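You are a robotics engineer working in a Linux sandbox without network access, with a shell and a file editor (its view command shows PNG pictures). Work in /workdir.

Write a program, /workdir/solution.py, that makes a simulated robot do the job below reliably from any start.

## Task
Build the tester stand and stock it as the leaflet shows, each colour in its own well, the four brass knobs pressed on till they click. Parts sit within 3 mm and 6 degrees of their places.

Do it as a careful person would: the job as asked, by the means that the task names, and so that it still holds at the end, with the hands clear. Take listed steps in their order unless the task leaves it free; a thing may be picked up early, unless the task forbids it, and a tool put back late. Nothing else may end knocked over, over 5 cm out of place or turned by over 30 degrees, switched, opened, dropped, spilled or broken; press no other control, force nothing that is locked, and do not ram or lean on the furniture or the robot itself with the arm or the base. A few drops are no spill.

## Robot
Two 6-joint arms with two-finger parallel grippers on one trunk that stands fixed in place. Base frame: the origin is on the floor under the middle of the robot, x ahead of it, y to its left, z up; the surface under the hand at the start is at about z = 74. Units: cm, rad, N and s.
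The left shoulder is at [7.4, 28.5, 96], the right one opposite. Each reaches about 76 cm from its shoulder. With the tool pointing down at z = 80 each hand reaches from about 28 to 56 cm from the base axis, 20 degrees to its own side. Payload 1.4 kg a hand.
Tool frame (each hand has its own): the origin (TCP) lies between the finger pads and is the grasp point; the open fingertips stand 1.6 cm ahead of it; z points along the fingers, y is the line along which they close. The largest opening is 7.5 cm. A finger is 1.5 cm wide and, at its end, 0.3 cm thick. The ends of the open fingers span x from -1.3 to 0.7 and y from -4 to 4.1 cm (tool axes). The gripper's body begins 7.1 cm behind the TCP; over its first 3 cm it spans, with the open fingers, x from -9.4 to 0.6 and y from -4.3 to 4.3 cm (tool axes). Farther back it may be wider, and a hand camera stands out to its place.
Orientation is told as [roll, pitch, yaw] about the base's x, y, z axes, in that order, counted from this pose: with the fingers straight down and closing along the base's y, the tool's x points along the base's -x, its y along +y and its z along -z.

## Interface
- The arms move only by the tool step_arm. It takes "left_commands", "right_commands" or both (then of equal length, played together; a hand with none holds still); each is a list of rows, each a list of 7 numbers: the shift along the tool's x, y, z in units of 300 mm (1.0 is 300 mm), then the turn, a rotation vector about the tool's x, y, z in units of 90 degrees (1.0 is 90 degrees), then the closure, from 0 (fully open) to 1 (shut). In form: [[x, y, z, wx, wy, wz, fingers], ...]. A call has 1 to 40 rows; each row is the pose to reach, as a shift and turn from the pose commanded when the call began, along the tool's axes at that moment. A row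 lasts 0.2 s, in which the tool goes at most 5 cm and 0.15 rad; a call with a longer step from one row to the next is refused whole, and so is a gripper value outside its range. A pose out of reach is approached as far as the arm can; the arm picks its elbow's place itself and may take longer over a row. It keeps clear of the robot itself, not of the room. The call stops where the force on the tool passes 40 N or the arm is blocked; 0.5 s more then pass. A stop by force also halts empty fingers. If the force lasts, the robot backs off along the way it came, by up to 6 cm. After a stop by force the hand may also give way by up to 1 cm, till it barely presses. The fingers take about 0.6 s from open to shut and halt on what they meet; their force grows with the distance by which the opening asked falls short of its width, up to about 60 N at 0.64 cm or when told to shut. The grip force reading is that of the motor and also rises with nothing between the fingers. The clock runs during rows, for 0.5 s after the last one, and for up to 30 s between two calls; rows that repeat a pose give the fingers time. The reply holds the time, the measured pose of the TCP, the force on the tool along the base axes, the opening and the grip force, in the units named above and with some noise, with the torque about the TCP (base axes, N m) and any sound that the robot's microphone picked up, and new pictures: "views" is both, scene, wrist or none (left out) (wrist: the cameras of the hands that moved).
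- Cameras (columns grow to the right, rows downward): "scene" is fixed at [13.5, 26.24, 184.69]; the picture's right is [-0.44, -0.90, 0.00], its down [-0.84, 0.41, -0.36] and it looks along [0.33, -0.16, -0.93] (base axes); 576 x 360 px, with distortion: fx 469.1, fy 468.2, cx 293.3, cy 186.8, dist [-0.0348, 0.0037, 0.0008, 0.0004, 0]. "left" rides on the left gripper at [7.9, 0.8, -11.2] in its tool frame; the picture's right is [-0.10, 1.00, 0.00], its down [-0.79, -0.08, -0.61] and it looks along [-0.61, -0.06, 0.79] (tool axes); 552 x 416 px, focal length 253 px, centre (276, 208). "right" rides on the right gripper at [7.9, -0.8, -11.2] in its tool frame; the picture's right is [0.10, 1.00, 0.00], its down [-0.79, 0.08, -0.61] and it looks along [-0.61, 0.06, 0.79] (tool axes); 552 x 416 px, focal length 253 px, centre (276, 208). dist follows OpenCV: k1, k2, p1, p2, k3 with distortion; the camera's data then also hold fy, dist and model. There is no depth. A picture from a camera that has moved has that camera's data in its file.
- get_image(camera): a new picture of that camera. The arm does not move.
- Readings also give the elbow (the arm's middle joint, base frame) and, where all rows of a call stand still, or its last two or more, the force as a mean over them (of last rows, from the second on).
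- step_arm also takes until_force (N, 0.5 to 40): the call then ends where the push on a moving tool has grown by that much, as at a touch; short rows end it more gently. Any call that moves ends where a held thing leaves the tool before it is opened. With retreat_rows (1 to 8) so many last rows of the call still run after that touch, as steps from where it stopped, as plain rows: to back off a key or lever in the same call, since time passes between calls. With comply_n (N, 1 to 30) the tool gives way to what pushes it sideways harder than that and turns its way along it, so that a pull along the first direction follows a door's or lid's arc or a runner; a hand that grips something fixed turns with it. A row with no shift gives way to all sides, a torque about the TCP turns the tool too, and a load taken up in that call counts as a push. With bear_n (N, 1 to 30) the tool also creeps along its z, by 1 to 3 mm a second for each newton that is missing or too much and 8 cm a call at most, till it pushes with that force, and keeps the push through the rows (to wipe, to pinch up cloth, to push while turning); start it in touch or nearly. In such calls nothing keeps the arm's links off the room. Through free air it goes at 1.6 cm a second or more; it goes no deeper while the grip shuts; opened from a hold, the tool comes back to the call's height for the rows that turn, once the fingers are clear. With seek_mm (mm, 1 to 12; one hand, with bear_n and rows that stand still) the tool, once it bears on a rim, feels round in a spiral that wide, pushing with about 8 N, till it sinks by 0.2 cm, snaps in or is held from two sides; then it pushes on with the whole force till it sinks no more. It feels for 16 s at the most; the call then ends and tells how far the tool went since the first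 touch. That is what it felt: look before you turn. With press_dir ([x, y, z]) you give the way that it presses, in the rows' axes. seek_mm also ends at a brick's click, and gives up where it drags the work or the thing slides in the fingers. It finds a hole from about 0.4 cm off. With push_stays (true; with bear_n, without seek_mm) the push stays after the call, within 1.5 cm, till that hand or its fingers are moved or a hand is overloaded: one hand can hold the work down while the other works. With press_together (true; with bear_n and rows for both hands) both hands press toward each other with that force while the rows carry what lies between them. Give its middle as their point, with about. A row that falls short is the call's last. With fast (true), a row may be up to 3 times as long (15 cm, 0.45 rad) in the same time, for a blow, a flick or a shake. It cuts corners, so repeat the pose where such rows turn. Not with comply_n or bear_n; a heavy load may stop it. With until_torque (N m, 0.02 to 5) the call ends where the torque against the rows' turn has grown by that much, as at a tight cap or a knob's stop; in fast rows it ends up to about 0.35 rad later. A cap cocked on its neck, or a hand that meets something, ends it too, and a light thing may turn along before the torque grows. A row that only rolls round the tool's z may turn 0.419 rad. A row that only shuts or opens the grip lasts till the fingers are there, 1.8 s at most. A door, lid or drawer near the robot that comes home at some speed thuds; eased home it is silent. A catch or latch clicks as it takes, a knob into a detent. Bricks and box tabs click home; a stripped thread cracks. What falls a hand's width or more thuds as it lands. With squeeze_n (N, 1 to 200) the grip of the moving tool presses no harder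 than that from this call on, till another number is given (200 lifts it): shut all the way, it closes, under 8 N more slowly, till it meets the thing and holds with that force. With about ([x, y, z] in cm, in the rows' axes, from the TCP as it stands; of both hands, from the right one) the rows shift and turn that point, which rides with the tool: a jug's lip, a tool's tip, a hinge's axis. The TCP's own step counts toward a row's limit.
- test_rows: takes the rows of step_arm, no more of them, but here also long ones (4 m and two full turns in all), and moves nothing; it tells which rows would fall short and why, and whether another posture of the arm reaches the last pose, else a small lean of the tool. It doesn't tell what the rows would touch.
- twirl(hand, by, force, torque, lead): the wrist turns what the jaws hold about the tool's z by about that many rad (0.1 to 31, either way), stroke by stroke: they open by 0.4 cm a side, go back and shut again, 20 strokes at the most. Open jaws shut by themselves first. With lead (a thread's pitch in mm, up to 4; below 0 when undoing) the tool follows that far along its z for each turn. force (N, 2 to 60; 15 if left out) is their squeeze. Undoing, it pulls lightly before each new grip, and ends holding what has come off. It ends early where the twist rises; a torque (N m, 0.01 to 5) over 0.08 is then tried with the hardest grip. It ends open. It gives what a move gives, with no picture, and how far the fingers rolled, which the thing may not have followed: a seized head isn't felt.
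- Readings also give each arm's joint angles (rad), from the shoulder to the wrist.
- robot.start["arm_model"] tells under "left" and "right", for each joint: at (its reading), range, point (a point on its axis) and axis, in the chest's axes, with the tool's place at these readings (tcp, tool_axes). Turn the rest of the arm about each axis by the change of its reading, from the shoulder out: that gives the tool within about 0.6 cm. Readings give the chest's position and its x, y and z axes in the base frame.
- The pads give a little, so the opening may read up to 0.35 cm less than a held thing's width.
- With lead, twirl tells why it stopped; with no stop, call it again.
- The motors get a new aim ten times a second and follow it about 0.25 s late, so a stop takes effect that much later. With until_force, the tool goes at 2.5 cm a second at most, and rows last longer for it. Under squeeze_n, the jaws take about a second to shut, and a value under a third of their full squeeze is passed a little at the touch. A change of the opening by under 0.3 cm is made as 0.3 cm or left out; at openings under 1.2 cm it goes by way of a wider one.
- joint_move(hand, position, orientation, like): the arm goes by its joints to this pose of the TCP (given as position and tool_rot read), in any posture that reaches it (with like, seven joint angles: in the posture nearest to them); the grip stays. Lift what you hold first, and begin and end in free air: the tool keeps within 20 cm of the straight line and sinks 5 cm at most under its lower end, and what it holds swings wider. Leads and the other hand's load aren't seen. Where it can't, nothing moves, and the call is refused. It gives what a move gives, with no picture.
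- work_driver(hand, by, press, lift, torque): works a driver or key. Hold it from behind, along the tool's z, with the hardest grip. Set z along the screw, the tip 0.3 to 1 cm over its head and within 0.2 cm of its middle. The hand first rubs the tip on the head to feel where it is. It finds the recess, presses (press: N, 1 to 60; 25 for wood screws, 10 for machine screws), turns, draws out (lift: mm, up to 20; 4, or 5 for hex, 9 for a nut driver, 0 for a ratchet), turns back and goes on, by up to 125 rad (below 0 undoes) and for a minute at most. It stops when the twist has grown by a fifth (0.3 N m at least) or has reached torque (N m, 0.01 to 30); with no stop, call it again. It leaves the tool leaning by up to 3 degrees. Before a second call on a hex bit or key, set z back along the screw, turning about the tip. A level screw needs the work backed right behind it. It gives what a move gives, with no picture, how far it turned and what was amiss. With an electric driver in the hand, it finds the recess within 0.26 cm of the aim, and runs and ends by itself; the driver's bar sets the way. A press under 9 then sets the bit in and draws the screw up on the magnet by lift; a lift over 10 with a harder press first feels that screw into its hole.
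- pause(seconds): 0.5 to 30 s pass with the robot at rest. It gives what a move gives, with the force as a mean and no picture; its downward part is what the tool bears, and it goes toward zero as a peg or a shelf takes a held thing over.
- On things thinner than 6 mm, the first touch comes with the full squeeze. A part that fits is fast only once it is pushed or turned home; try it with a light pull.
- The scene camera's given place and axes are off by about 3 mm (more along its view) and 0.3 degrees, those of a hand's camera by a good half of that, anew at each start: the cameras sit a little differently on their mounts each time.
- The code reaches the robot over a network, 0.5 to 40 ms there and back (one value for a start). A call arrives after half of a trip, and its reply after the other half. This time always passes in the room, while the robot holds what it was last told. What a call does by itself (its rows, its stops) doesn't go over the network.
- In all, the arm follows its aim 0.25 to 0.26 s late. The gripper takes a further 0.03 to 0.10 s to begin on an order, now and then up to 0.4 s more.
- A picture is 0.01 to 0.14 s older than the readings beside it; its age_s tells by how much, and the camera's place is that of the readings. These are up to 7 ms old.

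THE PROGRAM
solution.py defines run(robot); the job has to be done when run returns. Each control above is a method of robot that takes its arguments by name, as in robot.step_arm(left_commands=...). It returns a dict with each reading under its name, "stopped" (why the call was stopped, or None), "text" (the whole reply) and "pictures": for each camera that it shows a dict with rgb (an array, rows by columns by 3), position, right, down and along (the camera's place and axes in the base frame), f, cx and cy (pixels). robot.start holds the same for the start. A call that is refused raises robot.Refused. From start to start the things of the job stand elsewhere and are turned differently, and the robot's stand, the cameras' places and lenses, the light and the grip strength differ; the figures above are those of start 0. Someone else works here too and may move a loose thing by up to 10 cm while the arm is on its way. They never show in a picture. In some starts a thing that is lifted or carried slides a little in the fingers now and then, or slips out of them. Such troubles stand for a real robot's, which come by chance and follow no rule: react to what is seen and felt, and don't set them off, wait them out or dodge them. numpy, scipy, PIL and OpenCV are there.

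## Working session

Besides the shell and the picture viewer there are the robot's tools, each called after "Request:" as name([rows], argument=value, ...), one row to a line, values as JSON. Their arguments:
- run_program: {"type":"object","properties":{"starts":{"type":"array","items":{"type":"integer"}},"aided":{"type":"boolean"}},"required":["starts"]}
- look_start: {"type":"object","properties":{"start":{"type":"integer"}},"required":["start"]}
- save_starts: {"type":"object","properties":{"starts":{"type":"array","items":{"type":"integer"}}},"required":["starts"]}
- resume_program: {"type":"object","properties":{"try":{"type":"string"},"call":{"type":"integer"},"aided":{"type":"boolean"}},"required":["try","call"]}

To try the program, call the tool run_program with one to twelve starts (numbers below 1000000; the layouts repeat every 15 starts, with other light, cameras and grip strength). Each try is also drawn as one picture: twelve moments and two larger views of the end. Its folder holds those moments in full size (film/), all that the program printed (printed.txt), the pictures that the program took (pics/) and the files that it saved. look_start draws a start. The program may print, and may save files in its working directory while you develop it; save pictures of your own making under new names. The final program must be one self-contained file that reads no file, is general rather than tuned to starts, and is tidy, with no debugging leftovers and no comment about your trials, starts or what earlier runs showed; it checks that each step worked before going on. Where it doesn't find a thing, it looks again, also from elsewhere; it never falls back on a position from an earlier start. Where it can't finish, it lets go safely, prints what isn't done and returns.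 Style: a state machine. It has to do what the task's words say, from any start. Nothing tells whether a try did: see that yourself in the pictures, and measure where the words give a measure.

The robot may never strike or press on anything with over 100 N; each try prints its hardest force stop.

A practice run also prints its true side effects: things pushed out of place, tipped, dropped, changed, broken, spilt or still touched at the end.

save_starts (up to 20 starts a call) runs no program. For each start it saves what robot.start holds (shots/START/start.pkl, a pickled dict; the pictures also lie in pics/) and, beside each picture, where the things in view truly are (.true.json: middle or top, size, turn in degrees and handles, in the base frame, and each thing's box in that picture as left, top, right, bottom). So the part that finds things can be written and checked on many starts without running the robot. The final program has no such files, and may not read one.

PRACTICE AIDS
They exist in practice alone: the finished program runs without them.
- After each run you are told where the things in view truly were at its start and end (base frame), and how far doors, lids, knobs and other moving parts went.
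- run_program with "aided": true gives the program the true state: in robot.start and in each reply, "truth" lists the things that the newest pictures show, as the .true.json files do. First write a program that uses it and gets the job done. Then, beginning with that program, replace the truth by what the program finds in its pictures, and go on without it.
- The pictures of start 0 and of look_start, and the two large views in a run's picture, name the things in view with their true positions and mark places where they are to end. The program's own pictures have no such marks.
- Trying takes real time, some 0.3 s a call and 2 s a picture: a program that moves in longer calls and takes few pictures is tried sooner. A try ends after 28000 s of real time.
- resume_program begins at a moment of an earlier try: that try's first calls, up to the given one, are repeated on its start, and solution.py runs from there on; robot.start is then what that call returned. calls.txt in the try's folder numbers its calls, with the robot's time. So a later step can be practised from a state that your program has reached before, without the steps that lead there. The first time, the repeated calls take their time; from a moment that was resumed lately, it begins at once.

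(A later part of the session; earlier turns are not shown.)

```bash
cd /workdir && cat src/40_vision.py; cat dev/build.py; ls dev
```

```text
# ---------------------------------------------------------------- pictures

CAMERA_PLACE = np.array([7.9, 0.8, -11.2])
CAMERA_AXES = np.array([[-0.096, 0.9954, 0.001], [-0.786, -0.076, -0.6135], [-0.6107, -0.059, 0.7897]])
FINGER = np.array([(0.65, 0.0, 1.3), (0.65, 0.3, 1.3), (-0.7, 0.0, 1.5), (-0.7, 0.3, 1.5), (0.65, 0.7, -1.6), (-3.1, 0.0, -1.6),
                   (0.65, 2.4, -5.2), (-5.2, 0.0, -3.9), (0.65, 2.4, -7.1), (0.65, 0.0, -7.1), (-5.2, 0.0, -7.1)])
COLOURS = {"walnut": (0.62, 0.44, 0.33), "shaded walnut": (0.4, 0.28, 0.2), "maple": (1.1, 0.93, 0.7), "maroon": (0.34, 0.15, 0.15),
           "grey": (0.56, 0.58, 0.6), "brass": (0.6, 0.46, 0.17), "coffee": (0.25, 0.19, 0.16), "print": (0.45, 0.35, 0.31),
           "lid": (0.65, 0.6, 0.59), "label": (0.6, 0.53, 0.38),
           "green": (0.33, 0.68, 0.32), "orange": (1.1, 0.66, 0.37), "blue": (0.26, 0.41, 0.85),
           "pink": (1.02, 0.63, 0.78), "purple": (0.6, 0.38, 0.85), "red": (0.78, 0.26, 0.24)}


def nominal_mount(side):
    m = MIRROR[side]
    axes = CAMERA_AXES * [1, m, 1] * np.array([m, 1, 1])[:, None]
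    return frame(Rotation.from_matrix(axes.T).as_matrix(), CAMERA_PLACE * [1, m, 1])


def chroma(rgb):
    return rgb / (np.sum(rgb, -1, keepdims=True) + 1e-6)


def likeness(rgb, name):
    """How much white-balanced colours look like the named one, from 0 to 1."""
    wanted = np.array(COLOURS[name])
    leeway = 0.02 + 0.25 * norm(chroma(wanted) - 1 / 3)
    lightness = np.log((rgb.sum(-1) + 0.03) / wanted.sum()) / (0.15 + 4 * leeway)
    return np.exp(-0.5 * ((chroma(rgb) - chroma(wanted)) ** 2).sum(-1) / leeway ** 2 - 0.5 * lightness ** 2)


class Picture:
    """A hand camera's picture. It is of use until that arm moves."""

    def __init__(self, data, limb, white=None):
        rgb = np.asarray(data["rgb"], np.float32)
        self.camera, self.focal = limb.camera, data["f"]
        self.centre = np.array([data["cx"] - 0.5, data["cy"] - 0.5])
        self.size = np.array(rgb.shape[1::-1])
        self.white = np.percentile(rgb[:self.size[1] // 2:4, ::4], 90, axis=(0, 1)).astype(np.float32) if white is None else white
        self.colour, self.colour_maps = rgb / self.white, {}
        self.smooth = cv2.GaussianBlur(self.colour ** 0.8, (0, 0), 0.6)
        self.blocked = np.zeros(rgb.shape[:2], np.uint8)
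        self.block_fingers(limb, 4)
        self.block_out(limb, [(0.7, y, z) for y in (-6.5, 6.5) for z in (-6.7, -11.0)], 4)

    def pixels(self, in_camera):
        return in_camera[..., :2] / np.maximum(in_camera[..., 2:], 0.5) * self.focal + self.centre

    def index(self, pixels):
        whole = np.clip(pixels.round().astype(int), 0, self.size - 1)
        return whole[..., 1], whole[..., 0]

    def block_out(self, limb, in_tool, margin):
        points = apply(inv(self.camera.pose) @ limb.pose, in_tool)
        if points[:, 2].min() > 0.5:
            hull = cv2.convexHull(np.clip(self.pixels(points), -5000, 5000).round().astype(np.int32))
            cv2.fillConvexPoly(self.blocked, hull, 1)
            cv2.polylines(self.blocked, [hull], True, 1, 2 * margin + 1)

    def block_spheres(self, centres, radii):
        for point, radius in zip(apply(inv(self.camera.pose), centres), radii):
            if point[2] > radius + 1:
                cv2.circle(self.blocked, self.pixels(point).round().astype(int).tolist(), int(self.focal * radius / point[2]), 1, -1)

    def block_fingers(self, limb, margin):
        for sign in (1, -1):
            finger = (FINGER + [0, limb.width / 2, 0]) * [1, sign, 1]
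            for part in (finger[:6], finger[4:]):
                self.block_out(limb, part, margin)

    def shows(self, pixels):
        return ((pixels > 3) & (pixels < self.size - 4)).all(-1) & (self.blocked[self.index(pixels)] == 0)

    @cached_property
    def response(self):
        """For eight directions, the strength of the best edge across it within three pixels."""
        gx, gy = (cv2.Sobel(self.smooth, cv2.CV_32F, *order) / 8 for order in ((1, 0), (0, 1)))
        xx, xy, yy = (gx * gx).sum(2), (gx * gy).sum(2), (gy * gy).sum(2)
        strength = np.minimum(np.sqrt(xx + yy) / 0.08, 1) * (self.blocked == 0)
        direction = np.arctan2(2 * xy, xx - yy)
        disc = cv2.getStructuringElement(cv2.MORPH_ELLIPSE, (7, 7))
        maps = [strength * np.maximum(np.cos(direction - k * np.pi / 4), 0) ** 2 for k in range(8)]
        return np.array([cv2.GaussianBlur(cv2.dilate(m, disc), (0, 0), 1.5) for m in maps])

    def colour_scores(self, colour, in_camera):
        if colour not in self.colour_maps:
            scores = np.where(self.blocked, 0, cv2.blur(likeness(self.colour, colour), (3, 3)) - 0.2)
            scores[[0, -1]] = scores[:, [0, -1]] = 0
            self.colour_maps[colour] = scores
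        return self.colour_maps[colour][self.index(self.pixels(in_camera))]

    def project(self, T, edges):
        """Edge samples under one pose in the camera's axes, or a stack of poses: points, pixels and normals."""
        points = apply(T, edges[:, :3])
        pixels = self.pixels(points)
        along = self.pixels(apply(T, edges[:, :3] + 0.01 * edges[:, 3:])) - pixels
        along /= norm(along, axis=-1, keepdims=True) + 1e-12
        return points, pixels, along[..., ::-1] * (-1, 1)

    def edge_scores(self, poses, edges):
        _, pixels, normals = self.project(poses, edges)
        bins = np.round(np.arctan2(normals[..., 1], normals[..., 0]) * 8 / np.pi).astype(int) % 8
        return np.where(self.shows(pixels), self.response[(bins, *self.index(pixels))] - 0.3, 0).mean(-1), pixels

    def nearest_edges(self, pixels, normals, reach):
        """Along each normal, the offset of the likeliest edge within reach pixels, and how clear it is (0 to 1)."""
        offsets = np.arange(-reach - 1.5, reach + 1.6, 0.5)
        tangents = normals[:, ::-1] * (1, -1)
        profile = 0
        for aside in (-1, 0, 1):
            at = (pixels[:, None] + offsets[:, None] * normals[:, None] + aside * tangents[:, None]).astype(np.float32)
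            profile = profile + cv2.remap(self.smooth, at[..., 0], at[..., 1], cv2.INTER_LINEAR, borderMode=cv2.BORDER_REPLICATE) / 3
        slope = norm(profile[:, 2:] - profile[:, :-2], axis=2)
        before, here, after, offsets = slope[:, :-2], slope[:, 1:-1], slope[:, 2:], offsets[2:-2]
        merit = np.sqrt(here) * ((here >= before) & (here >= after)) * np.exp(-0.5 * (offsets / reach) ** 2)
        best = np.arange(len(pixels)), merit.argmax(1)
        fine = 0.25 * (before[best] - after[best]) / np.minimum(before[best] - 2 * here[best] + after[best], -1e-9)
        clarity = np.clip((here[best] - 0.015) / 0.06, 0, 1) * (merit[best] > 0)
        return offsets[best[1]] + np.clip(fine, -0.5, 0.5), clarity


def distinct_best(scores, pixels, apart, keep):
    chosen = []
    for i in np.argsort(-scores)[:300]:
        if all(np.abs(pixels[i] - pixels[k]).mean() > apart for k in chosen):
            chosen.append(i)
        if len(chosen) == keep:
            break
    return chosen


class Fit:
    """Matches the edges of things that move as one to a picture.

    The unknown is a twist of the first thing as the camera sees it; the belief, and any slack, hold it to zero.
    Misses count in pixels or, close up, in units of FINEST cm.
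    """

    INDEPENDENT, FINEST = 20, 0.07

    def __init__(self, picture, group, others=(), slack=0):
        self.picture, self.thing, self.slack = picture, group[0], slack
        back = inv(self.thing.pose)
        self.group = [(t, back @ t.pose) for t in group]
        self.solids = self.group + [(t, back @ t.pose) for t in others if t not in group]
        self.guess = inv(back @ picture.camera.pose)
        self.H = self.thing.sensitivity_from(picture.camera)
        self.prior = self.thing.belief.spread(self.H) + spreads(0.015, 0.05) + slack
        self.x = np.zeros(6)
        self.edges = self.visible_edges()
        points, pixels, _ = picture.project(self.guess, self.edges)
        self.count = int((picture.shows(pixels) & (points[:, 2] > 1)).sum())
        self.share = self.surprise = 0

    @property
    def relative(self):
        return self.guess @ twist(self.x)

    def unhidden(self, points, solids):
        eye, clear = inv(self.relative)[:3, 3], np.ones(len(points), bool)
        for thing, T in solids:
            back = inv(T)
            clear &= ~thing.shape.hides(apply(back, points), apply(back, eye))
        return clear

    def visible_edges(self):
        eye, edges = inv(self.relative)[:3, 3], []
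        for thing, T in self.group:
            own = thing.shape.edges_from(apply(inv(T), eye))
            edges.append(np.hstack([apply(T, own[:, :3]), own[:, 3:] @ T[:3, :3].T]))
        edges = np.vstack(edges)
        return edges[self.unhidden(edges[:, :3], self.solids)]

    def refine(self, x, reaches):
        """The twist that puts the edges on those nearby, with the rows, misses and weights of that match."""
        picture, information = self.picture, np.linalg.inv(self.prior)
        for reach in reaches:
            points, pixels, normals = picture.project(self.guess @ twist(x), self.edges)
            seen = picture.shows(pixels) & (points[:, 2] > 1)
            if seen.sum() < 6:
                return x, np.zeros((0, 6)), np.zeros(0), np.zeros(0), np.zeros(0)
            own, normals = self.edges[seen, :3], normals[seen]
            grain = np.maximum(self.FINEST * picture.focal / points[seen, 2:], 1)
            offsets, clarity = picture.nearest_edges(pixels[seen], normals * grain, reach)
            targets, normals = pixels[seen] + offsets[:, None] * normals * grain, normals / grain
            for _ in range(4):
                T = self.guess @ twist(x)
                points = apply(T, own)
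                misses = ((targets - picture.pixels(points)) * normals).sum(1)
                pull = np.c_[normals, -(normals * points[:, :2]).sum(1) / points[:, 2]] * picture.focal / points[:, 2:]
                J = np.c_[pull @ self.guess[:3, :3], np.cross(own, pull @ T[:3, :3])]
                weights = clarity / (1 + (misses / (0.25 * reach)) ** 2) / (0.4 * reach) ** 2
                step = np.linalg.solve(J.T @ (J * weights[:, None]) + information, J.T @ (weights * misses) - information @ x)
                x, misses = x + step, misses - J @ step
        return x, J, misses, weights, clarity

    def starts(self):
        """The guess and, if the edges may be far from it, the best of many random twists."""
        def poses_at(xs):
            return self.guess @ frame(Rotation.from_rotvec(xs[:, 3:]).as_matrix(), xs[:, :3])

        edges = self.edges[self.picture.shows(self.picture.project(self.guess, self.edges)[1])]
        edges = edges[::max(1, len(edges) // 70)]
        draws = np.random.default_rng(0).multivariate_normal(np.zeros(6), self.prior, 2400, method="eigh")
        scatter = np.median(norm(self.picture.pixels(apply(poses_at(draws[:30]), edges[:, :3])).std(0), axis=1))
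        if scatter < 1.5:
            return [np.zeros(6)], (4, 2.5)
        xs = 1.3 * draws[:int(25 * scatter ** 2)]
        if scatter > 6:
            best = xs[distinct_best(*self.picture.edge_scores(poses_at(xs), edges), 4, 8)]
            xs = (best[:, None] + 0.3 * draws[:200]).reshape(-1, 6)
        return [np.zeros(6)] + list(xs[distinct_best(*self.picture.edge_scores(poses_at(xs), edges), 2.5, 5)]), (6, 4, 2.5)

    def run(self):
        if self.count < 8:
            return self
        information, best = np.linalg.inv(self.prior), -np.inf
        starts, reaches = self.starts()
        for x in starts:
            x, _, misses, _, clarity = self.refine(x, reaches)
            merit = (clarity * np.exp(-0.5 * (misses / 0.6) ** 2) - 0.25).sum() - 0.5 * x @ information @ x
            if merit > best:
                best, self.x = merit, x
        self.edges = self.visible_edges()
        self.x, J, misses, weights, clarity = self.refine(self.x, (2.5, 1.5, 1.5))
        self.count = len(misses)
        self.share = ((np.abs(misses) < 0.8) & (clarity > 0.1)).sum() / max(self.count, 1)
        weights = weights * min(1, self.INDEPENDENT / max(self.count, 1))
        self.weight, self.pull = J.T @ (J * weights[:, None]), J.T @ (weights * (misses + J @ self.x))
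        estimate = np.linalg.solve(self.weight + information, self.pull)
        self.surprise = np.sqrt(estimate @ information @ estimate)
        return self

    def tint(self):
        """How well the colours agree where the things should show them; None if none is in sight."""
        agreement = []
        for thing, T in self.group:
            for colour, points in thing.shape.spots.items():
                points = apply(T, points)
                pixels = self.picture.pixels(apply(self.relative, points))
                seen = self.picture.shows(pixels) & self.unhidden(points, [s for s in self.solids if s[0] is not thing])
                agreement += list(likeness(self.picture.colour[self.picture.index(pixels[seen])], colour))
        return np.mean(agreement) if agreement else None

    def accept(self, slack=0):
        self.thing.loosen(self.slack + slack)
        posterior = np.linalg.inv(self.weight + np.linalg.inv(self.prior + slack))
        self.thing.belief.learn(self.H, self.prior + slack, posterior @ self.pull, posterior)


def likely_places(picture, group, places, keep=4):
    """Of many places for the group's first thing, those where colours and edges agree best with the picture."""
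    back, to_camera = inv(group[0].pose), inv(picture.camera.pose)
    middles = apply(to_camera, places[:, :3, 3] + 2 * UP)
    pixels = picture.pixels(middles)
    places = places[(middles[:, 2] > 3) & ((pixels > -60) & (pixels < picture.size + 60)).all(1)]
    if len(places) == 0:
        return []
    tints = np.hstack([picture.colour_scores(colour, apply(to_camera @ places, apply(back @ thing.pose, points)))
                       for thing in group for colour, points in thing.shape.spots.items()]).mean(1)
    order = np.argsort(-tints)[:2500]
    places, tints = places[order], tints[order]
    group[0].place = places[0]
    edges = Fit(picture, group).edges
    scores, pixels = picture.edge_scores(to_camera @ places, edges[::max(1, len(edges) // 80)])
    return places[distinct_best(scores + tints, pixels, 6, keep)]
# build.py [final] [stop=N] [from=RUN:CALL] [extra=file] [nopics]
import sys,glob,base64,os
os.chdir('/workdir'); A=dict((a.split('=')+[1])[:2] for a in sys.argv[1:])
s=''.join(open(f).read() for f in sorted(glob.glob('src/*.py')))
if 'final' not in A:
    s+=open('dev/hooks.py').read()
    if 'stop' in A: s+=f"STOP_AT = {A['stop']}\n"
    if 'nopics' in A: s+="SAVE_PICS = False\n"
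    if 'from' in A:
        run,c=A['from'].split(':'); f=max(glob.glob(f'runs/{run}/s{int(c):04d}_*.pkl'),key=lambda f:('_plan' in f,os.path.getmtime(f))); print(f)
        s+=f"SNAPSHOT, FIRST_CALL = {base64.b64encode(open(f,'rb').read())!r}, {c}\n"
    if 'extra' in A: s+=open(A['extra']).read()
open('solution.py','w').write(s); compile(s,'solution.py','exec'); print(len(s.split('\n')),'lines')
B.py
L.sh
R.py
S.py
appstat.py
arm1.py
base0.py
build.py
crop.py
hooks.py
ins.py
ins2.py
kin.py
lm.py
lx.py
meas.py
mis.py
mk.sh
mont.py
old_vision.py
ov.py
sub.py
truecam.py
vis0.py
xarm.py
```

```bash
cd /workdir && cat dev/hooks.py; cat dev/sub.py; cat dev/L.sh; cat dev/B.py; ls runs | tail -20
```

```text
# ======================= development hooks (never in the final program)
import pickle, io, os, sys, time, base64, zlib, traceback
np.set_printoptions(precision=2, suppress=True, linewidth=200)
DEV = dict(calls=0, t=0.0, job=None, fits=[], truth=None, n=0, rec=[])
LOGF = None
def log(*a):
    global LOGF
    if LOGF is None: LOGF = open('log.txt', 'w')
    print(*a, file=LOGF, flush=True)
def mr(q): return np.round(np.asarray(q) * 1000).astype(int)
def tw(x): return np.r_[x[:3] * 10, np.degrees(x[3:])].round(1)
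_call = Body.call
def call(self, control, **kw):
    DEV['calls'] += 1
    q0 = {a.side: a.q for a in self.arms}
    r = _call(self, control, **kw)
    DEV['t'] = r['time_s']
    if r.get('pictures'): DEV['truth'] = r.get('truth'); DEV['raw'] = r['pictures']
    who = sys._getframe(1).f_code.co_name
    if who == 'play':
        f = sys._getframe(2)
        who = f.f_code.co_name
        if who in ('follow', 'bear', 'rest'): who = f.f_back.f_code.co_name + '.' + who
    extra = [l for l in r['text'].split('\n') if 'heard' in l or 'click' in l or 'thud' in l or 'reach' in l or 'short' in l]
    for a in self.arms:
        rows = kw.get(a.side + '_commands')
        if (rows is not None and who != 'pictures' or kw.get('hand') == a.side) and (not DEV.get('quiet') or r['stopped'] or extra):
            log(f"  c{DEV['calls']} {r['time_s']:.1f} {a.side[0]} {who} n{len(rows or [])} dq{mr(a.q - q0[a.side])} p{a.pose[:3, 3]} w{a.width} F{r[a.side + '_contact_force']}", r['stopped'] or '', *extra)
    DEV['rec'].append(dict(n=DEV['calls'], who=who, kw=kw, r={k: v for k, v in r.items() if k not in ('pictures',)}, q={a.side: a.q for a in self.arms}, cmd={a.side: a.command for a in self.arms}))
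    return r
Body.call = call
_approach = Arm.approach
def approach(self, goal):
    free = ''.join(str(j) for j in range(6) if goal[j] != self.q[j]); DEV['quiet'] = True
    try: _approach(self, goal)
    finally: DEV['quiet'] = False
    log(f"  c{DEV['calls']} app {free} left{mr(goal - self.q)} {((self.pose_at(goal) - self.pose)[:3, 3] * 10).round(1)} drift{mr(self.drift)}")
Arm.approach = approach
_miss = Arm.miss
def miss(self, rider, goal, leeway, hover):
    m = _miss(self, rider, goal, leeway, hover)
    if sys._getframe(1).f_code.co_name != 'aim':
        q = self.nearest(rider, goal, leeway, [1] if hover else [])[0]
        log(f"     miss {m:.1f} {tw(untwist(inv(self.pose_at(q) @ rider) @ goal))} h{(self.pose @ rider - goal)[2, 3]:.2f}")
    return m
Arm.miss = miss
_sink = Arm.sink
def sink(self, *a):
    d = _sink(self, *a); log(f"     sunk {d:.2f} of {a[1]}"); return d
Arm.sink = sink
_run = Fit.run
def frun(self):
    _run(self); DEV['fits'].append(self); self.ok = False; self.who = sys._getframe(1).f_code.co_name; return self
Fit.run = frun
_accept = Fit.accept
def accept(self, *a):
    self.ok = True; _accept(self, *a)
Fit.accept = accept
def flush_fits(needed=()):
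    pics = {}
    for f in DEV['fits']: pics.setdefault(id(f.picture), []).append(f)
    for fs in pics.values():
        pic = fs[0].picture; side = pic.camera.carrier.side; k = 2
        msg = ('; '.join(f"{'' if f.ok else '!'}{'?' * (f.who == 'find')}{f.thing.name[:7]} {f.share:.2f}/{f.count}/{f.surprise:.1f}" + (f" {tw(f.x)}" if f.thing in needed else '') for f in fs if (f.thing in needed or f.who == 'find' and f.ok or f.who != 'find' and (not f.ok or f.surprise > 3))))
        if msg: log(f"   pic c{pic.number} {side[0]}:", msg)
        if SAVE_PICS:
            im = cv2.resize(cv2.cvtColor(np.clip(pic.colour * pic.white, 0, 255).astype(np.uint8), cv2.COLOR_RGB2BGR), None, fx=k, fy=k, interpolation=cv2.INTER_CUBIC)
            for f in {f.thing: f for f in fs if f.ok or f.who != 'find'}.values():
                if not len(f.edges): continue
                P, px, n = pic.project(f.relative, f.edges); s = pic.shows(px) & (P[:, 2] > 1)
                if not s.any(): continue
                o, c = pic.nearest_edges(px[s], n[s], 1.5)
                for q, oo, cc in zip(px[s], o, c):
                    cv2.circle(im, tuple(((q + .5) * k - .5).round().astype(int).tolist()), 1, ((0, 255, 0) if f.ok else (255, 255, 0)) if abs(oo) < .8 and cc > .1 else (0, 0, 255), -1)
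            cv2.imwrite(f"o{pic.number:04d}{side[0]}{'' if not os.path.exists(f'o{pic.number:04d}{side[0]}.jpg') else 'b'}.jpg", im, [cv2.IMWRITE_JPEG_QUALITY, 88])
    DEV['fits'] = []
_pictures = Body.pictures
def pictures(self, *arms):
    flush_fits()
    P = _pictures(self, *arms)
    for p in P: p.number = DEV['calls']
    if SAVE_PICS: pickle.dump((dumps(DEV['job']), {k: {a: b for a, b in v.items() if a != 'rgb'} for k, v in DEV['raw'].items()}, DEV['truth']), open(f"b{DEV['calls']:04d}.pkl", 'wb'))
    return P
Body.pictures = pictures
def true_offset(thing, base):
    T = DEV['truth'] or []
    def tp(t):
        m = [u for u in T if u['name'].endswith(t.name)]
        return min(m, key=lambda u: norm(t.pose[:2, 3] - u['centre'][:2])) if m else None
    a, b = tp(thing), tp(base)
    if a and b:
        B = flat(*b['centre'][:2], rad(b['yaw'] + 90)); B = B if abs(yaw_of(B)) < 1.6 else B @ frame(rot_z(np.pi))
        mid = apply(inv(base.pose) @ thing.pose, (thing.shape.low + thing.shape.high) / 2)
        return f"true {apply(inv(B), np.array(a['centre']))} z{a['foot_top_z']} yaw{a['yaw'] - b['yaw']:.0f} est {mid} yaw{np.degrees(yaw_of(inv(base.pose) @ thing.pose)):.1f}"
_look = Job.look
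def look(self, arms, *needed):
    try: return _look(self, arms, *needed)
    finally:
        flush_fits(needed)
        if needed and DEV['truth']:
            s = true_offset(needed[0], self.scene.base)
            if s: log('     ', s)
Job.look = look
_error = Step.error
def error(self):
    e = _error(self); log(f"     error {self.thing.name} {tw(untwist(inv(self.seat.pose) @ self.thing.pose))} {np.round(e, 2)}"); return e
Step.error = error
def constants():
    return {k: v for k, v in globals().items() if isinstance(v, (Shape, Grip))}
def dumps(job):
    names = {id(v): k for k, v in constants().items()}
    names.update({id(t.shape): 'tester:' + c for c, t in job.scene.testers.items()}); names[id(job.body.robot)] = 'robot'
    class P(pickle.Pickler):
        def persistent_id(s, o):
            if isinstance(o, type) and globals().get(o.__name__) is o and o.__module__ == Job.__module__: return 'class:' + o.__name__
            return 'state:' + o.name if isinstance(o, State) else names.get(id(o))
    f = io.BytesIO(); P(f, 2).dump(job); return zlib.compress(f.getvalue())
def loads(data, robot):
    class U(pickle.Unpickler):
        def persistent_load(s, k):
            kind, _, name = k.partition(':')
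            return robot if k == 'robot' else tester_bottle(name) if kind == 'tester' else globals()[name] if kind == 'class' else State[name] if kind == 'state' else globals()[k]
    return U(io.BytesIO(zlib.decompress(data))).load()
class Stop(BaseException): pass
def wrap_state(name):
    inner = getattr(Job, name)
    def state(self):
        what = self.steps[0].thing.name if self.steps else ''
        left = len(self.steps) if self.asked else 99
        log(f"== c{DEV['calls']} t{DEV['t']:.0f} {name.upper()} {what} ({left})" + (f" TROUBLE {self.trouble}" if name == 'recover' else ''))
        open(f"s{DEV['calls']:04d}_{name}.pkl", 'wb').write(dumps(self))
        if name == 'plan' and left <= STOP_AT: raise Stop
        t0 = time.process_time()
        try: nxt = inner(self)
        finally: flush_fits()
        if name == 'plan' and nxt in (State.PICK, State.SHOVE):
            g = self.grasp if nxt is State.PICK else self.shoving.grasp
            log(f"     {g.arm.side} cost {g.cost:.1f} pinch {apply(g.holds[0], PINCH)} pitch {np.degrees(np.arccos(-g.holds[0][2, 2])):.0f} cpu {time.process_time() - t0:.1f}",
                '' if nxt is State.PICK else f"shove {g.thing.name} {tw(untwist(inv(g.thing.pose) @ self.shoving.pose))}")
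        if name == 'shove': log(f"     shove left {tw(untwist(inv(self.shoving.thing.pose) @ self.shoving.pose))}")
        if name == 'read_leaflet': log('    ', [s.thing.name for s in self.steps if 'tester' in s.thing.name])
        return nxt
    setattr(Job, name, state)
for _s in State:
    if _s is not State.DONE: wrap_state(_s.name.lower())
def run(robot):
    if SNAPSHOT:
        job = loads(base64.b64decode(SNAPSHOT), robot); job.body.read(robot.start); DEV['calls'] = FIRST_CALL; DEV['t'] = robot.start['time_s']
    else: job = Job(robot)
    DEV['job'] = job
    try:
        PREPARE(job)
        job.run()
    except Stop: print('stopped for development')
    except Exception: log(traceback.format_exc()); print(traceback.format_exc()[-600:])
    log(f"== end c{DEV['calls']} t{DEV['t']:.0f}")
    pickle.dump(DEV['rec'], open('rec.pkl', 'wb'))
def PREPARE(job): pass
SNAPSHOT, FIRST_CALL, STOP_AT, SAVE_PICS = None, 0, -1, True
import glob
def sub(f,a,b):
    f=glob.glob(f'/workdir/src/{f}*')[0] if len(f)==2 else f
    s=open(f).read(); assert s.count(a)==1,(f,a,s.count(a)); open(f,'w').write(s.replace(a,b))
def between(f,a,z,b):
    f=glob.glob(f'/workdir/src/{f}*')[0] if len(f)==2 else f
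    s=open(f).read(); assert s.count(a)==1,(f,a,s.count(a)); i=s.index(a); k=s.index(z,i+1); open(f,'w').write(s[:i]+b+s[k:])
#!/bin/bash
# L.sh RUN [from-call] : brief log (states, misses, sinks, errors, sounds, stops, failed fits)
awk -v c=${2:-0} '/^== c/{n=substr($2,2)+0} n>=c' /workdir/runs/$1/log.txt | grep -E "^==|cost|sunk|error|heard|stopped|shove left|Error|File|true .*zzz" | grep -vE "^== c[0-9]+ t[0-9]+ (PICK|CARRY|RELEASE|INSERT|PRESS)" | sed 's/ dq\[[^]]*\]//' | cut -c1-170
# B.py RUN... : one line per step: time, plan, sinks, troubles
import sys,re,glob,os
for run in [os.path.basename(d) for a in sys.argv[1:] for d in sorted(glob.glob(f'/workdir/runs/{a}'+('*' if 'start' not in a else '')))]:
    out=[];cur='';aligns=0
    for l in open(f'/workdir/runs/{run}/log.txt'):
        m=re.match(r'== c(\d+) t(\d+) (\w+) (.*?) ?\((\d+)\)(.*)',l)
        if m:
            c,t,st,what,left,tr=m.groups(); state=st
            if st=='PLAN': out.append(cur); cur=f"c{c} {what[:7]}"
            if st in('RECOVER','GIVE_UP'): cur+=f" !c{c}{'' if st=='RECOVER' else ' GIVEUP'} "+re.sub(r'the |TROUBLE |stopped in row \d+ \(\w+ hand\): |; .*| \(the readings.*','',tr.strip())[:60]
        elif ' cost ' in l: w=l.split(); cur+=f" {w[0][0]}{w[2]}/{re.search(r'pitch (\d+)',l)[1]}"+(' shove '+re.sub(r'\s+',' ',l.split('shove')[1].strip()) if 'shove' in l else '')
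        elif ' miss ' in l and state=='ALIGN': cur+='.'
        elif 'wiggle' in l: cur+='~'
        elif 'heard' in l and 'snap' not in l: cur+=' <'+l.split('heard:')[1].strip()[:20]+'>'
        elif 'Error' in l: cur+=' '+l.strip()
        elif l.startswith('== end'): cur+=' '+l.strip()
    out.append(cur); print(run,' | '.join(o for o in out if o))
028_start6
028_start8
029_start0
029_start2
029_start3
029_start4
029_start6
029_start8
030_start15
030_start16
030_start17
030_start18
030_start20
030_start22
030_start24
030_start25
030_start26
030_start27
030_start28
030_start29
```

```bash
cd /workdir && awk '/^== c/{n=substr($2,2)+0} n>=150 && n<=200' runs/030_start18/log.txt | cut -c1-220 | head -60
```

```text
== c161 t333 PLAN slotted shelf (17)
     error slotted shelf [-17.7 345.7 -98.2   0.   -0.    6.3] [35.98  6.31]
     left cost 3.6 pinch [0.  4.  1.3] pitch 45 cpu 0.5 
== c161 t333 PICK slotted shelf (17)
  c162 340.9 l travel.follow n29 dq[ 891  122  -42  166  881 2381] p[50.09 33.41 79.89] w7.36 F[-2.0, -1.5, 0.1] 
   pic c163 l: !slotted 0.21/272/0.5 [ 0.6  0.1 -0.2  0.  -0.  -0.1]; !slotted 0.70/296/6.9 [41.  -6.5 -0.3 -0.  -0.1  0.6]
      true [ 7.54 38.97  0.7 ] z[74.0, 75.4] yaw7 est [ 3.9  34.65  0.7 ] yaw6.4
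== c163 t342 RECOVER slotted shelf (17) TROUBLE the slotted shelf isn't to be seen
== c163 t342 SEARCH slotted shelf (17)
  c164 348.1 l travel.follow n24 dq[ -345  -460   340  -242  -790 -1777] p[44.18 27.72 87.23] w7.36 F[5.3, 0.1, -0.3] 
   pic c165 l: !slotted 0.20/340/2.1 [-1.8 -0.4 -0.6 -0.1 -0.1  0.3]; !slotted 0.44/316/5.0 [30.3 -3.7 -0.1  0.   0.2  0.6]; !?slotted 1.00/309/1.4 [ 5.7  6.1  0.   0.   0.  -1.1]; !?slotted 0.99/309/1.8 [ 4.  -3.3  0.  
      true [ 7.54 38.97  0.7 ] z[74.0, 75.4] yaw7 est [ 3.89 34.67  0.7 ] yaw6.4
  c166 352.8 l travel.follow n11 dq[-195  -27   89  -68 -299 -760] p[43.84 22.56 86.25] w7.36 F[5.3, -0.9, -0.6] 
   pic c167 l: !slotted 0.38/328/5.2 [27.8  5.7  0.5  0.2 -0.1  0.2]; !slotted 0.69/312/5.5 [42.1 15.8 -0.1  0.  -0.2  0.6]
      true [ 7.54 38.97  0.7 ] z[74.0, 75.4] yaw7 est [ 3.9  34.63  0.7 ] yaw6.4
  c168 358.9 l travel.follow n19 dq[ 368  -27   42  -59  581 1507] p[44.28 32.28 86.31] w7.36 F[5.4, -0.6, -0.1] 
   pic c169 l: !slotted 0.23/318/2.8 [-14.3   6.5  -0.4  -0.1   0.    0.6]; !slotted 0.66/360/5.2 [41.4  8.9 -0.  -0.  -0.1  0.7]
      true [ 7.54 38.97  0.7 ] z[74.0, 75.4] yaw7 est [ 3.87 34.63  0.7 ] yaw6.4
  c170 364.4 r travel.follow n16 dq[ 563  728 -346 -404  143  549] p[42.24 -8.17 88.12] w7.5 F[-6.1, -3.7, -0.5] 
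   pic c171 r: base 0.93/578/0.5 [ 0.1 -0.  -0.7 -0.   0.1 -0.1]
      true [0.  0.  1.2] z[74.0, 76.4] yaw0 est [-0.   0.   1.2] yaw0.0
  c172 368.6 r travel.follow n10 dq[-308  -74  -91  132  -74 -308] p[ 46.26 -20.11  93.25] w7.5 F[1.7, 0.8, -2.0] 
   pic c173 r: side pa 0.76/113/0.3 [-0.1  0.1  0.   0.1 -0.1  0.1]
      true [  3.04 -12.44   6.4 ] z[74.8, 86.0] yaw0 est [  3.01 -12.5    6.37] yaw-0.0
  c174 374.4 l travel.follow n19 dq[ -684   335  -795   545  -407 -1239] p[45.07  5.65 93.12] w7.36 F[-6.6, 5.2, -2.5] 
   pic c175 l: side pa 0.76/117/2.3 [ 0.6 -0.3 -0.1  0.7 -0.3 -0.3]
      true [ 2.98 12.52  6.4 ] z[74.8, 86.0] yaw0 est [ 2.96 12.56  6.46] yaw0.0
== c175 t375 SURVEY slotted shelf (17)
  c176 379.4 l travel.follow n17 dq[ 566 -860  727  155  139  559] p[ 29.28  29.86 100.97] w7.36 F[3.6, -1.5, 2.3] 
  c177 382.7 r travel.follow n13 dq[-250 -651  429  272  -60 -240] p[ 29.18 -30.1  101.19] w7.5 F[4.0, 0.3, 2.2] 
  c179 387.0 l travel.follow n10 dq[   7  239  -43 -463   -1   -2] p[42.1  30.04 97.85] w7.36 F[-5.1, -0.3, -1.9] 
  c180 389.6 r travel.follow n10 dq[   7  254  -64 -447  -10    4] p[ 42.16 -30.08  97.94] w7.5 F[-3.9, 0.0, -0.9] 
   pic c181 l: ?slotted 0.99/349/0.9
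== c181 t390 PLAN slotted shelf (17)
     error slotted shelf [ 19.  390.4 -98.3  -0.    0.    6.9] [40.31  6.92]
     left cost 6.0 pinch [0.  4.  1.3] pitch 45 cpu 0.5 
== c181 t390 PICK slotted shelf (17)
  c182 397.1 l travel.follow n24 dq[ 352 1001 -735  371  767 1801] p[53.42 37.94 79.79] w7.36 F[-8.1, -6.0, 0.4] 
   pic c183 l: slotted 0.90/272/1.9 [-1.4  1.4  0.4  0.   0.   0.3]
      true [ 7.54 38.97  0.7 ] z[74.0, 75.4] yaw7 est [ 7.44 39.12  0.7 ] yaw7.2
  c184 400.0 l straight.follow n7 dq[ -26   40   76 -139    1  -51] p[53.54 36.92 76.18] w7.36 F[-0.8, 1.9, 2.7] 
  c185 app 012345 left[-8 -6 11 -7  5 -9] [-0.7 -4.5  0.3] drift[ 0 -2  0 -7 -1 -2]
  c186 app 045 left[-2  3 -4  7  6  8] [-0.  -2.1  0. ] drift[ 0 -2  0 -7  1  0]
  c187 app 0345 left[ 0 -2  5  5  7  0] [-1.9 -1.7  0.5] drift[ 0 -2  0 -5  2  0]
  c188 app 0345 left[-3  0  3  4  0 -5] [-2.  -1.9 -0.6] drift[-1 -2  0 -4  2 -2]
  c189 app 0345 left[-2 -1  3  8 -1  0] [-2.2 -1.5  0.2] drift[-1 -2  0 -2  2 -2]
  c190 app 3 left[ 1  2 -5  2  0  4] [0.9 0.8 0.3] drift[-1 -2  0 -2  2 -2]
   pic c191 l: slotted 0.76/282/0.5 [-0.3 -0.  -0.  -0.1 -0.   0. ]
      true [ 7.54 38.97  0.7 ] z[74.0, 75.4] yaw7 est [ 7.46 39.13  0.7 ] yaw7.1
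     miss 1.0 [-0.6  1.   0.5 -0.6 -0.6  0.5] h-0.01
  c192 414.5 l shut.rest n6 dq[-2 -2  2 -1  0  0] p[53.41 36.33 75.84] w5.54 F[-1.2, -0.6, -0.5] 
  c193 416.0 l straight.follow n5 dq[ -1 -19 -11  38  -1   0] p[53.31 36.26 76.96] w5.54 F[1.3, 0.8, -4.2] 
   pic c194 l: slotted 0.81/257/0.5 [-0.  -0.   0.3 -0.1 -0.3  0.2]; !slotted 0.80/259/0.5 [-0.1 -0.   0.3 -0.1 -0.6  0.2]; !slotted 0.81/257/0.5 [-0.  -0.   0.3 -0.1 -0.4  0.2]
      true [ 7.33 38.88  1.7 ] z[75.0, 76.4] yaw7 est [ 7.27 39.11  1.77] yaw7.3
== c194 t417 CARRY slotted shelf (17)
  c195 424.0 l travel.follow n28 dq[-784 -152 -280 -183 -110 -872] p[53.48 -1.55 91.72] w5.54 F[-2.6, 2.2, -0.4] 
  c196 428.7 r travel.follow n19 dq[ 783  129  286 -659  657  616] p[41.74 -6.05 91.83] w7.5 F[-4.1, -5.0, 0.7] 
   pic c197 l: slotted 0.85/257/0.4 [-0.1  0.1  0.1  0.  -0.3  0.1]; !slotted 0.85/258/0.4 [-0.1  0.1  0.1  0.  -0.5  0.1]; !slotted 0.85/257/0.4 [-0.1  0.1  0.1  0.  -0.4  0.1]
   pic c197 r: !slotted 0.75/241/0.9 [ 0.3  0.7 -0.4  0.1 -0.3 -0. ]; !slotted 0.81/297/6.5 [  0.5   0.3 -17.2   0.1   5.5   0.1]; slotted 0.95/243/3.1 [-0.5  1.2 -1.7  0.   2.6 -0.1]; side pa 0.91/105/0.5 [-0.  -0.3 -0.
      true [ 4.3  1.3 16.5] z[89.8, 91.3] yaw0 est [ 4.41  1.27 16.46] yaw0.2
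```

```bash
cd /workdir && awk '/^== c/{n=substr($2,2)+0} n>=315 && n<=326' runs/030_start15/log.txt | cut -c1-200 | head -30; echo; awk '/^== c/{n=substr($2,2)+0} n>=160 && n<=176' runs/030_start22/log.txt | cut -c1-200 | head -40; cat dev/R.py
```

```text
== c318 t619 PLAN name board (12)
     error name board [ 57.8 378.  -98.2  -0.    0.1  43.6] [39.48 43.57]
     left cost 3.6 pinch [ 0.   0.  10.5] pitch 65 cpu 0.4 
== c318 t619 PICK name board (12)
  c319 625.0 r travel.follow n17 dq[-505 -712  317  490 -212 -645] p[ 29.16 -29.96 101.11] w2.99 F[4.1, 0.4, 2.4] 
== c319 t625 RECOVER name board (12) TROUBLE no clear way for the left arm
  c320 627.6 l let_go.rest n1 dq[ 1  0  5 -3 -1  1] p[68.61 27.65 80.29] w3.64 F[-1.6, 0.1, -0.8] 
  c321 628.7 l let_go.rest n3 dq[ 1  0 -2  2 -1 -1] p[68.62 27.65 80.3 ] w3.64 F[-0.3, 0.4, -0.4] 
  c322 631.0 l straight.follow n9 dq[ -30 -147   80   82  -19  -27] p[66.8  26.47 85.29] w3.64 F[10.0, -1.9, -1.3] 
== c322 t631 SEARCH name board (12)
  c323 634.5 l travel.follow n13 dq[ 283 -245  236  236  598  519] p[57.36 34.77 86.3 ] w7.49 F[7.8, 0.2, -0.1] 
   pic c324 l: rack 0.84/334/2.0 [ 0.2  2.6  1.  -0.2 -0.1 -0.3]
  c325 641.3 l travel.follow n24 dq[-789 -172  158  250 -115 -575] p[39.06  3.13 88.31] w7.49 F[-4.8, 4.8, -0.9] 
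   pic c326 l: base 0.94/816/1.1 [ 0.3 -1.3 -0.7  0.   0.1 -0.1]
      true [0.  0.  1.2] z[74.0, 76.4] yaw0 est [0.  0.  1.2] yaw-0.0
  c327 647.2 l travel.follow n20 dq[ 896  338 -766  378  224  877] p[55.44 39.45 93.54] w7.49 F[-11.7, -2.8, -4.4] 
   pic c328 l: name bo 0.77/134/2.4 [ 0.7  1.4 -0.2 -0.2  0.2 -0. ]
      true [13.27 38.12  6.6 ] z[74.4, 86.9] yaw43 est [13.42 38.13  6.65] yaw43.3
  c329 653.0 l travel.follow n20 dq[-821  -49  -77  169 -206 -799] p[44.93  2.61 97.36] w7.49 F[3.2, -3.1, 0.1] 
   pic c330 l: slotted 0.97/317/0.3 [ 0.2  0.1 -0.1 -0.1  0.1 -0.1]
      true [ 5.81  0.11 10.5 ] z[83.8, 85.2] yaw0 est [ 5.74  0.08 10.55] yaw-0.1

== c165 t332 RELEASE slotted shelf (17)
  c166 333.9 l let_go.rest n1 dq[ 0 -1  3 -2  0  0] p[48.89  1.9  85.64] w5.54 F[-1.1, -0.8, 0.1] 
  c167 335.2 l let_go.rest n3 dq[ 0 -1  1 -1  0 -2] p[48.89  1.91 85.64] w7.45 F[-1.2, 0.8, -0.8] 
  c168 337.4 l straight.follow n8 dq[   5    0 -159  171    0    9] p[48.86  2.21 89.72] w7.45 F[-7.6, 2.9, -1.2] 
   pic c169 l: slotted 0.91/220/0.6 [ 0.   0.4 -0.9  0.3  0.2 -0. ]
   pic c169 r: slotted 0.84/343/0.8 [ 0.2  0.1  0.5 -0.3 -0.1 -0. ]; side pa 0.97/40/0.6 [-0.  -0.1  0.2 -0.   0.  -0.1]; side pa 0.91/57/0.7 [-0.1  0.2  0.1 -0.1  0.   0. ]
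      true [ 5.71 -0.   10.5 ] z[83.8, 85.2] yaw0 est [ 5.64 -0.02 10.51] yaw-0.1
     error slotted shelf [-1.4 -0.1  0.2  0.1 -0.  -0.1] [0.14 0.15]
== c169 t338 PLAN knob (16)
     error knob [  67.3 -351.6  -94.5    0.1   -0.3   11.5] [37.02  0.28]
     right cost 0.8 pinch [0.  0.  1.3] pitch 45 cpu 0.2 
== c169 t338 PICK knob (16)
== c169 t338 RECOVER knob (16) TROUBLE no clear way for the left arm
== c169 t338 SEARCH knob (16)
  c170 346.8 r travel.follow n19 dq[-878 -319 -219 1096 -509 -467] p[ 28.94 -29.85 100.79] w7.51 F[-0.5, 1.4, -3.8] 
  c171 354.1 l travel.follow n33 dq[   -7 -1021  1598 -1130   108  2283] p[32.98 13.99 87.5 ] w7.45 F[5.0, -2.5, 0.3] 
   pic c172 l: base 0.90/933/1.3 [-1.6 -1.7 -0.4 -0.2  0.2 -0.5]
      true [0.  0.  1.2] z[74.0, 76.4] yaw0 est [-0.  -0.   1.2] yaw0.0
  c173 359.1 l travel.follow n15 dq[  41  400 -773  711 -311 -707] p[39.71 14.54 93.04] w7.45 F[-4.9, 2.5, -2.5] 
   pic c174 l: side pa 0.73/52/0.7 [ 0.  -0.2  0.1  0.1 -0.  -0. ]
      true [ 2.95 12.47  6.4 ] z[74.8, 86.0] yaw0 est [ 3.   12.49  6.41] yaw0.2
== c174 t360 SURVEY knob (16)
  c175 363.2 l travel.follow n13 dq[ 420 -481  200  326   93  400] p[ 29.22  30.05 100.95] w7.45 F[3.2, -1.7, 2.7] 
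  c176 364.8 r travel.follow n5 dq[-1  2 -1  1 -1 -5] p[ 29.03 -29.9  100.96] w7.51 F[1.9, 1.6, 0.0] 
  c178 370.1 l travel.follow n10 dq[   0  233  -57 -440   -8    2] p[41.86 30.06 97.9 ] w7.45 F[-4.7, -0.3, -1.6] 
  c179 372.7 r travel.follow n10 dq[ -10  237  -54 -453    4  -13] p[ 41.87 -30.05  97.73] w7.51 F[-4.6, 1.2, -1.8] 
   pic c177 r: ?tray 0.88/718/1.5
# offline replay: job,pics,truth = at(run,call)
exec(open('/workdir/dev/S.py').read())
import os,json
exec(open('/workdir/dev/hooks.py').read())
LOGF=sys.stdout; os.makedirs('/workdir/tmp/o',exist_ok=True)
def png_for(d,side,meta):
    for f in sorted(glob.glob(f'{d}/pics/*_{side}.json')):
        j=json.load(open(f))
        if j.get('age_s')==meta.get('age_s') and np.allclose(j['position'],meta['position']): return f[:-4]+'png'
def at(run,call):
    d=f'/workdir/runs/{run}'; data,raw,truth=pickle.load(open(f'{d}/b{call:04d}.pkl','rb')); job=loads(data,None); pics={}
    for side,meta in raw.items():
        arm=getattr(job.body,side); rgb=cv2.cvtColor(cv2.imread(png_for(d,side,meta)),cv2.COLOR_BGR2RGB)
        pics[side]=job.body.picture(dict(meta,rgb=rgb),arm); pics[side].number=call
    DEV['truth']=truth; DEV['job']=job
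    return job,pics,truth
def show(needed=(),scale=.7,cols=2,crop=None):
    os.chdir('/workdir/tmp/o')
    for f in glob.glob('*.jpg'): os.remove(f)
    flush_fits(needed); mont(sorted(glob.glob('*.jpg')),'/workdir/tmp/m.png',scale,cols,crop=crop); os.chdir('/workdir')
```

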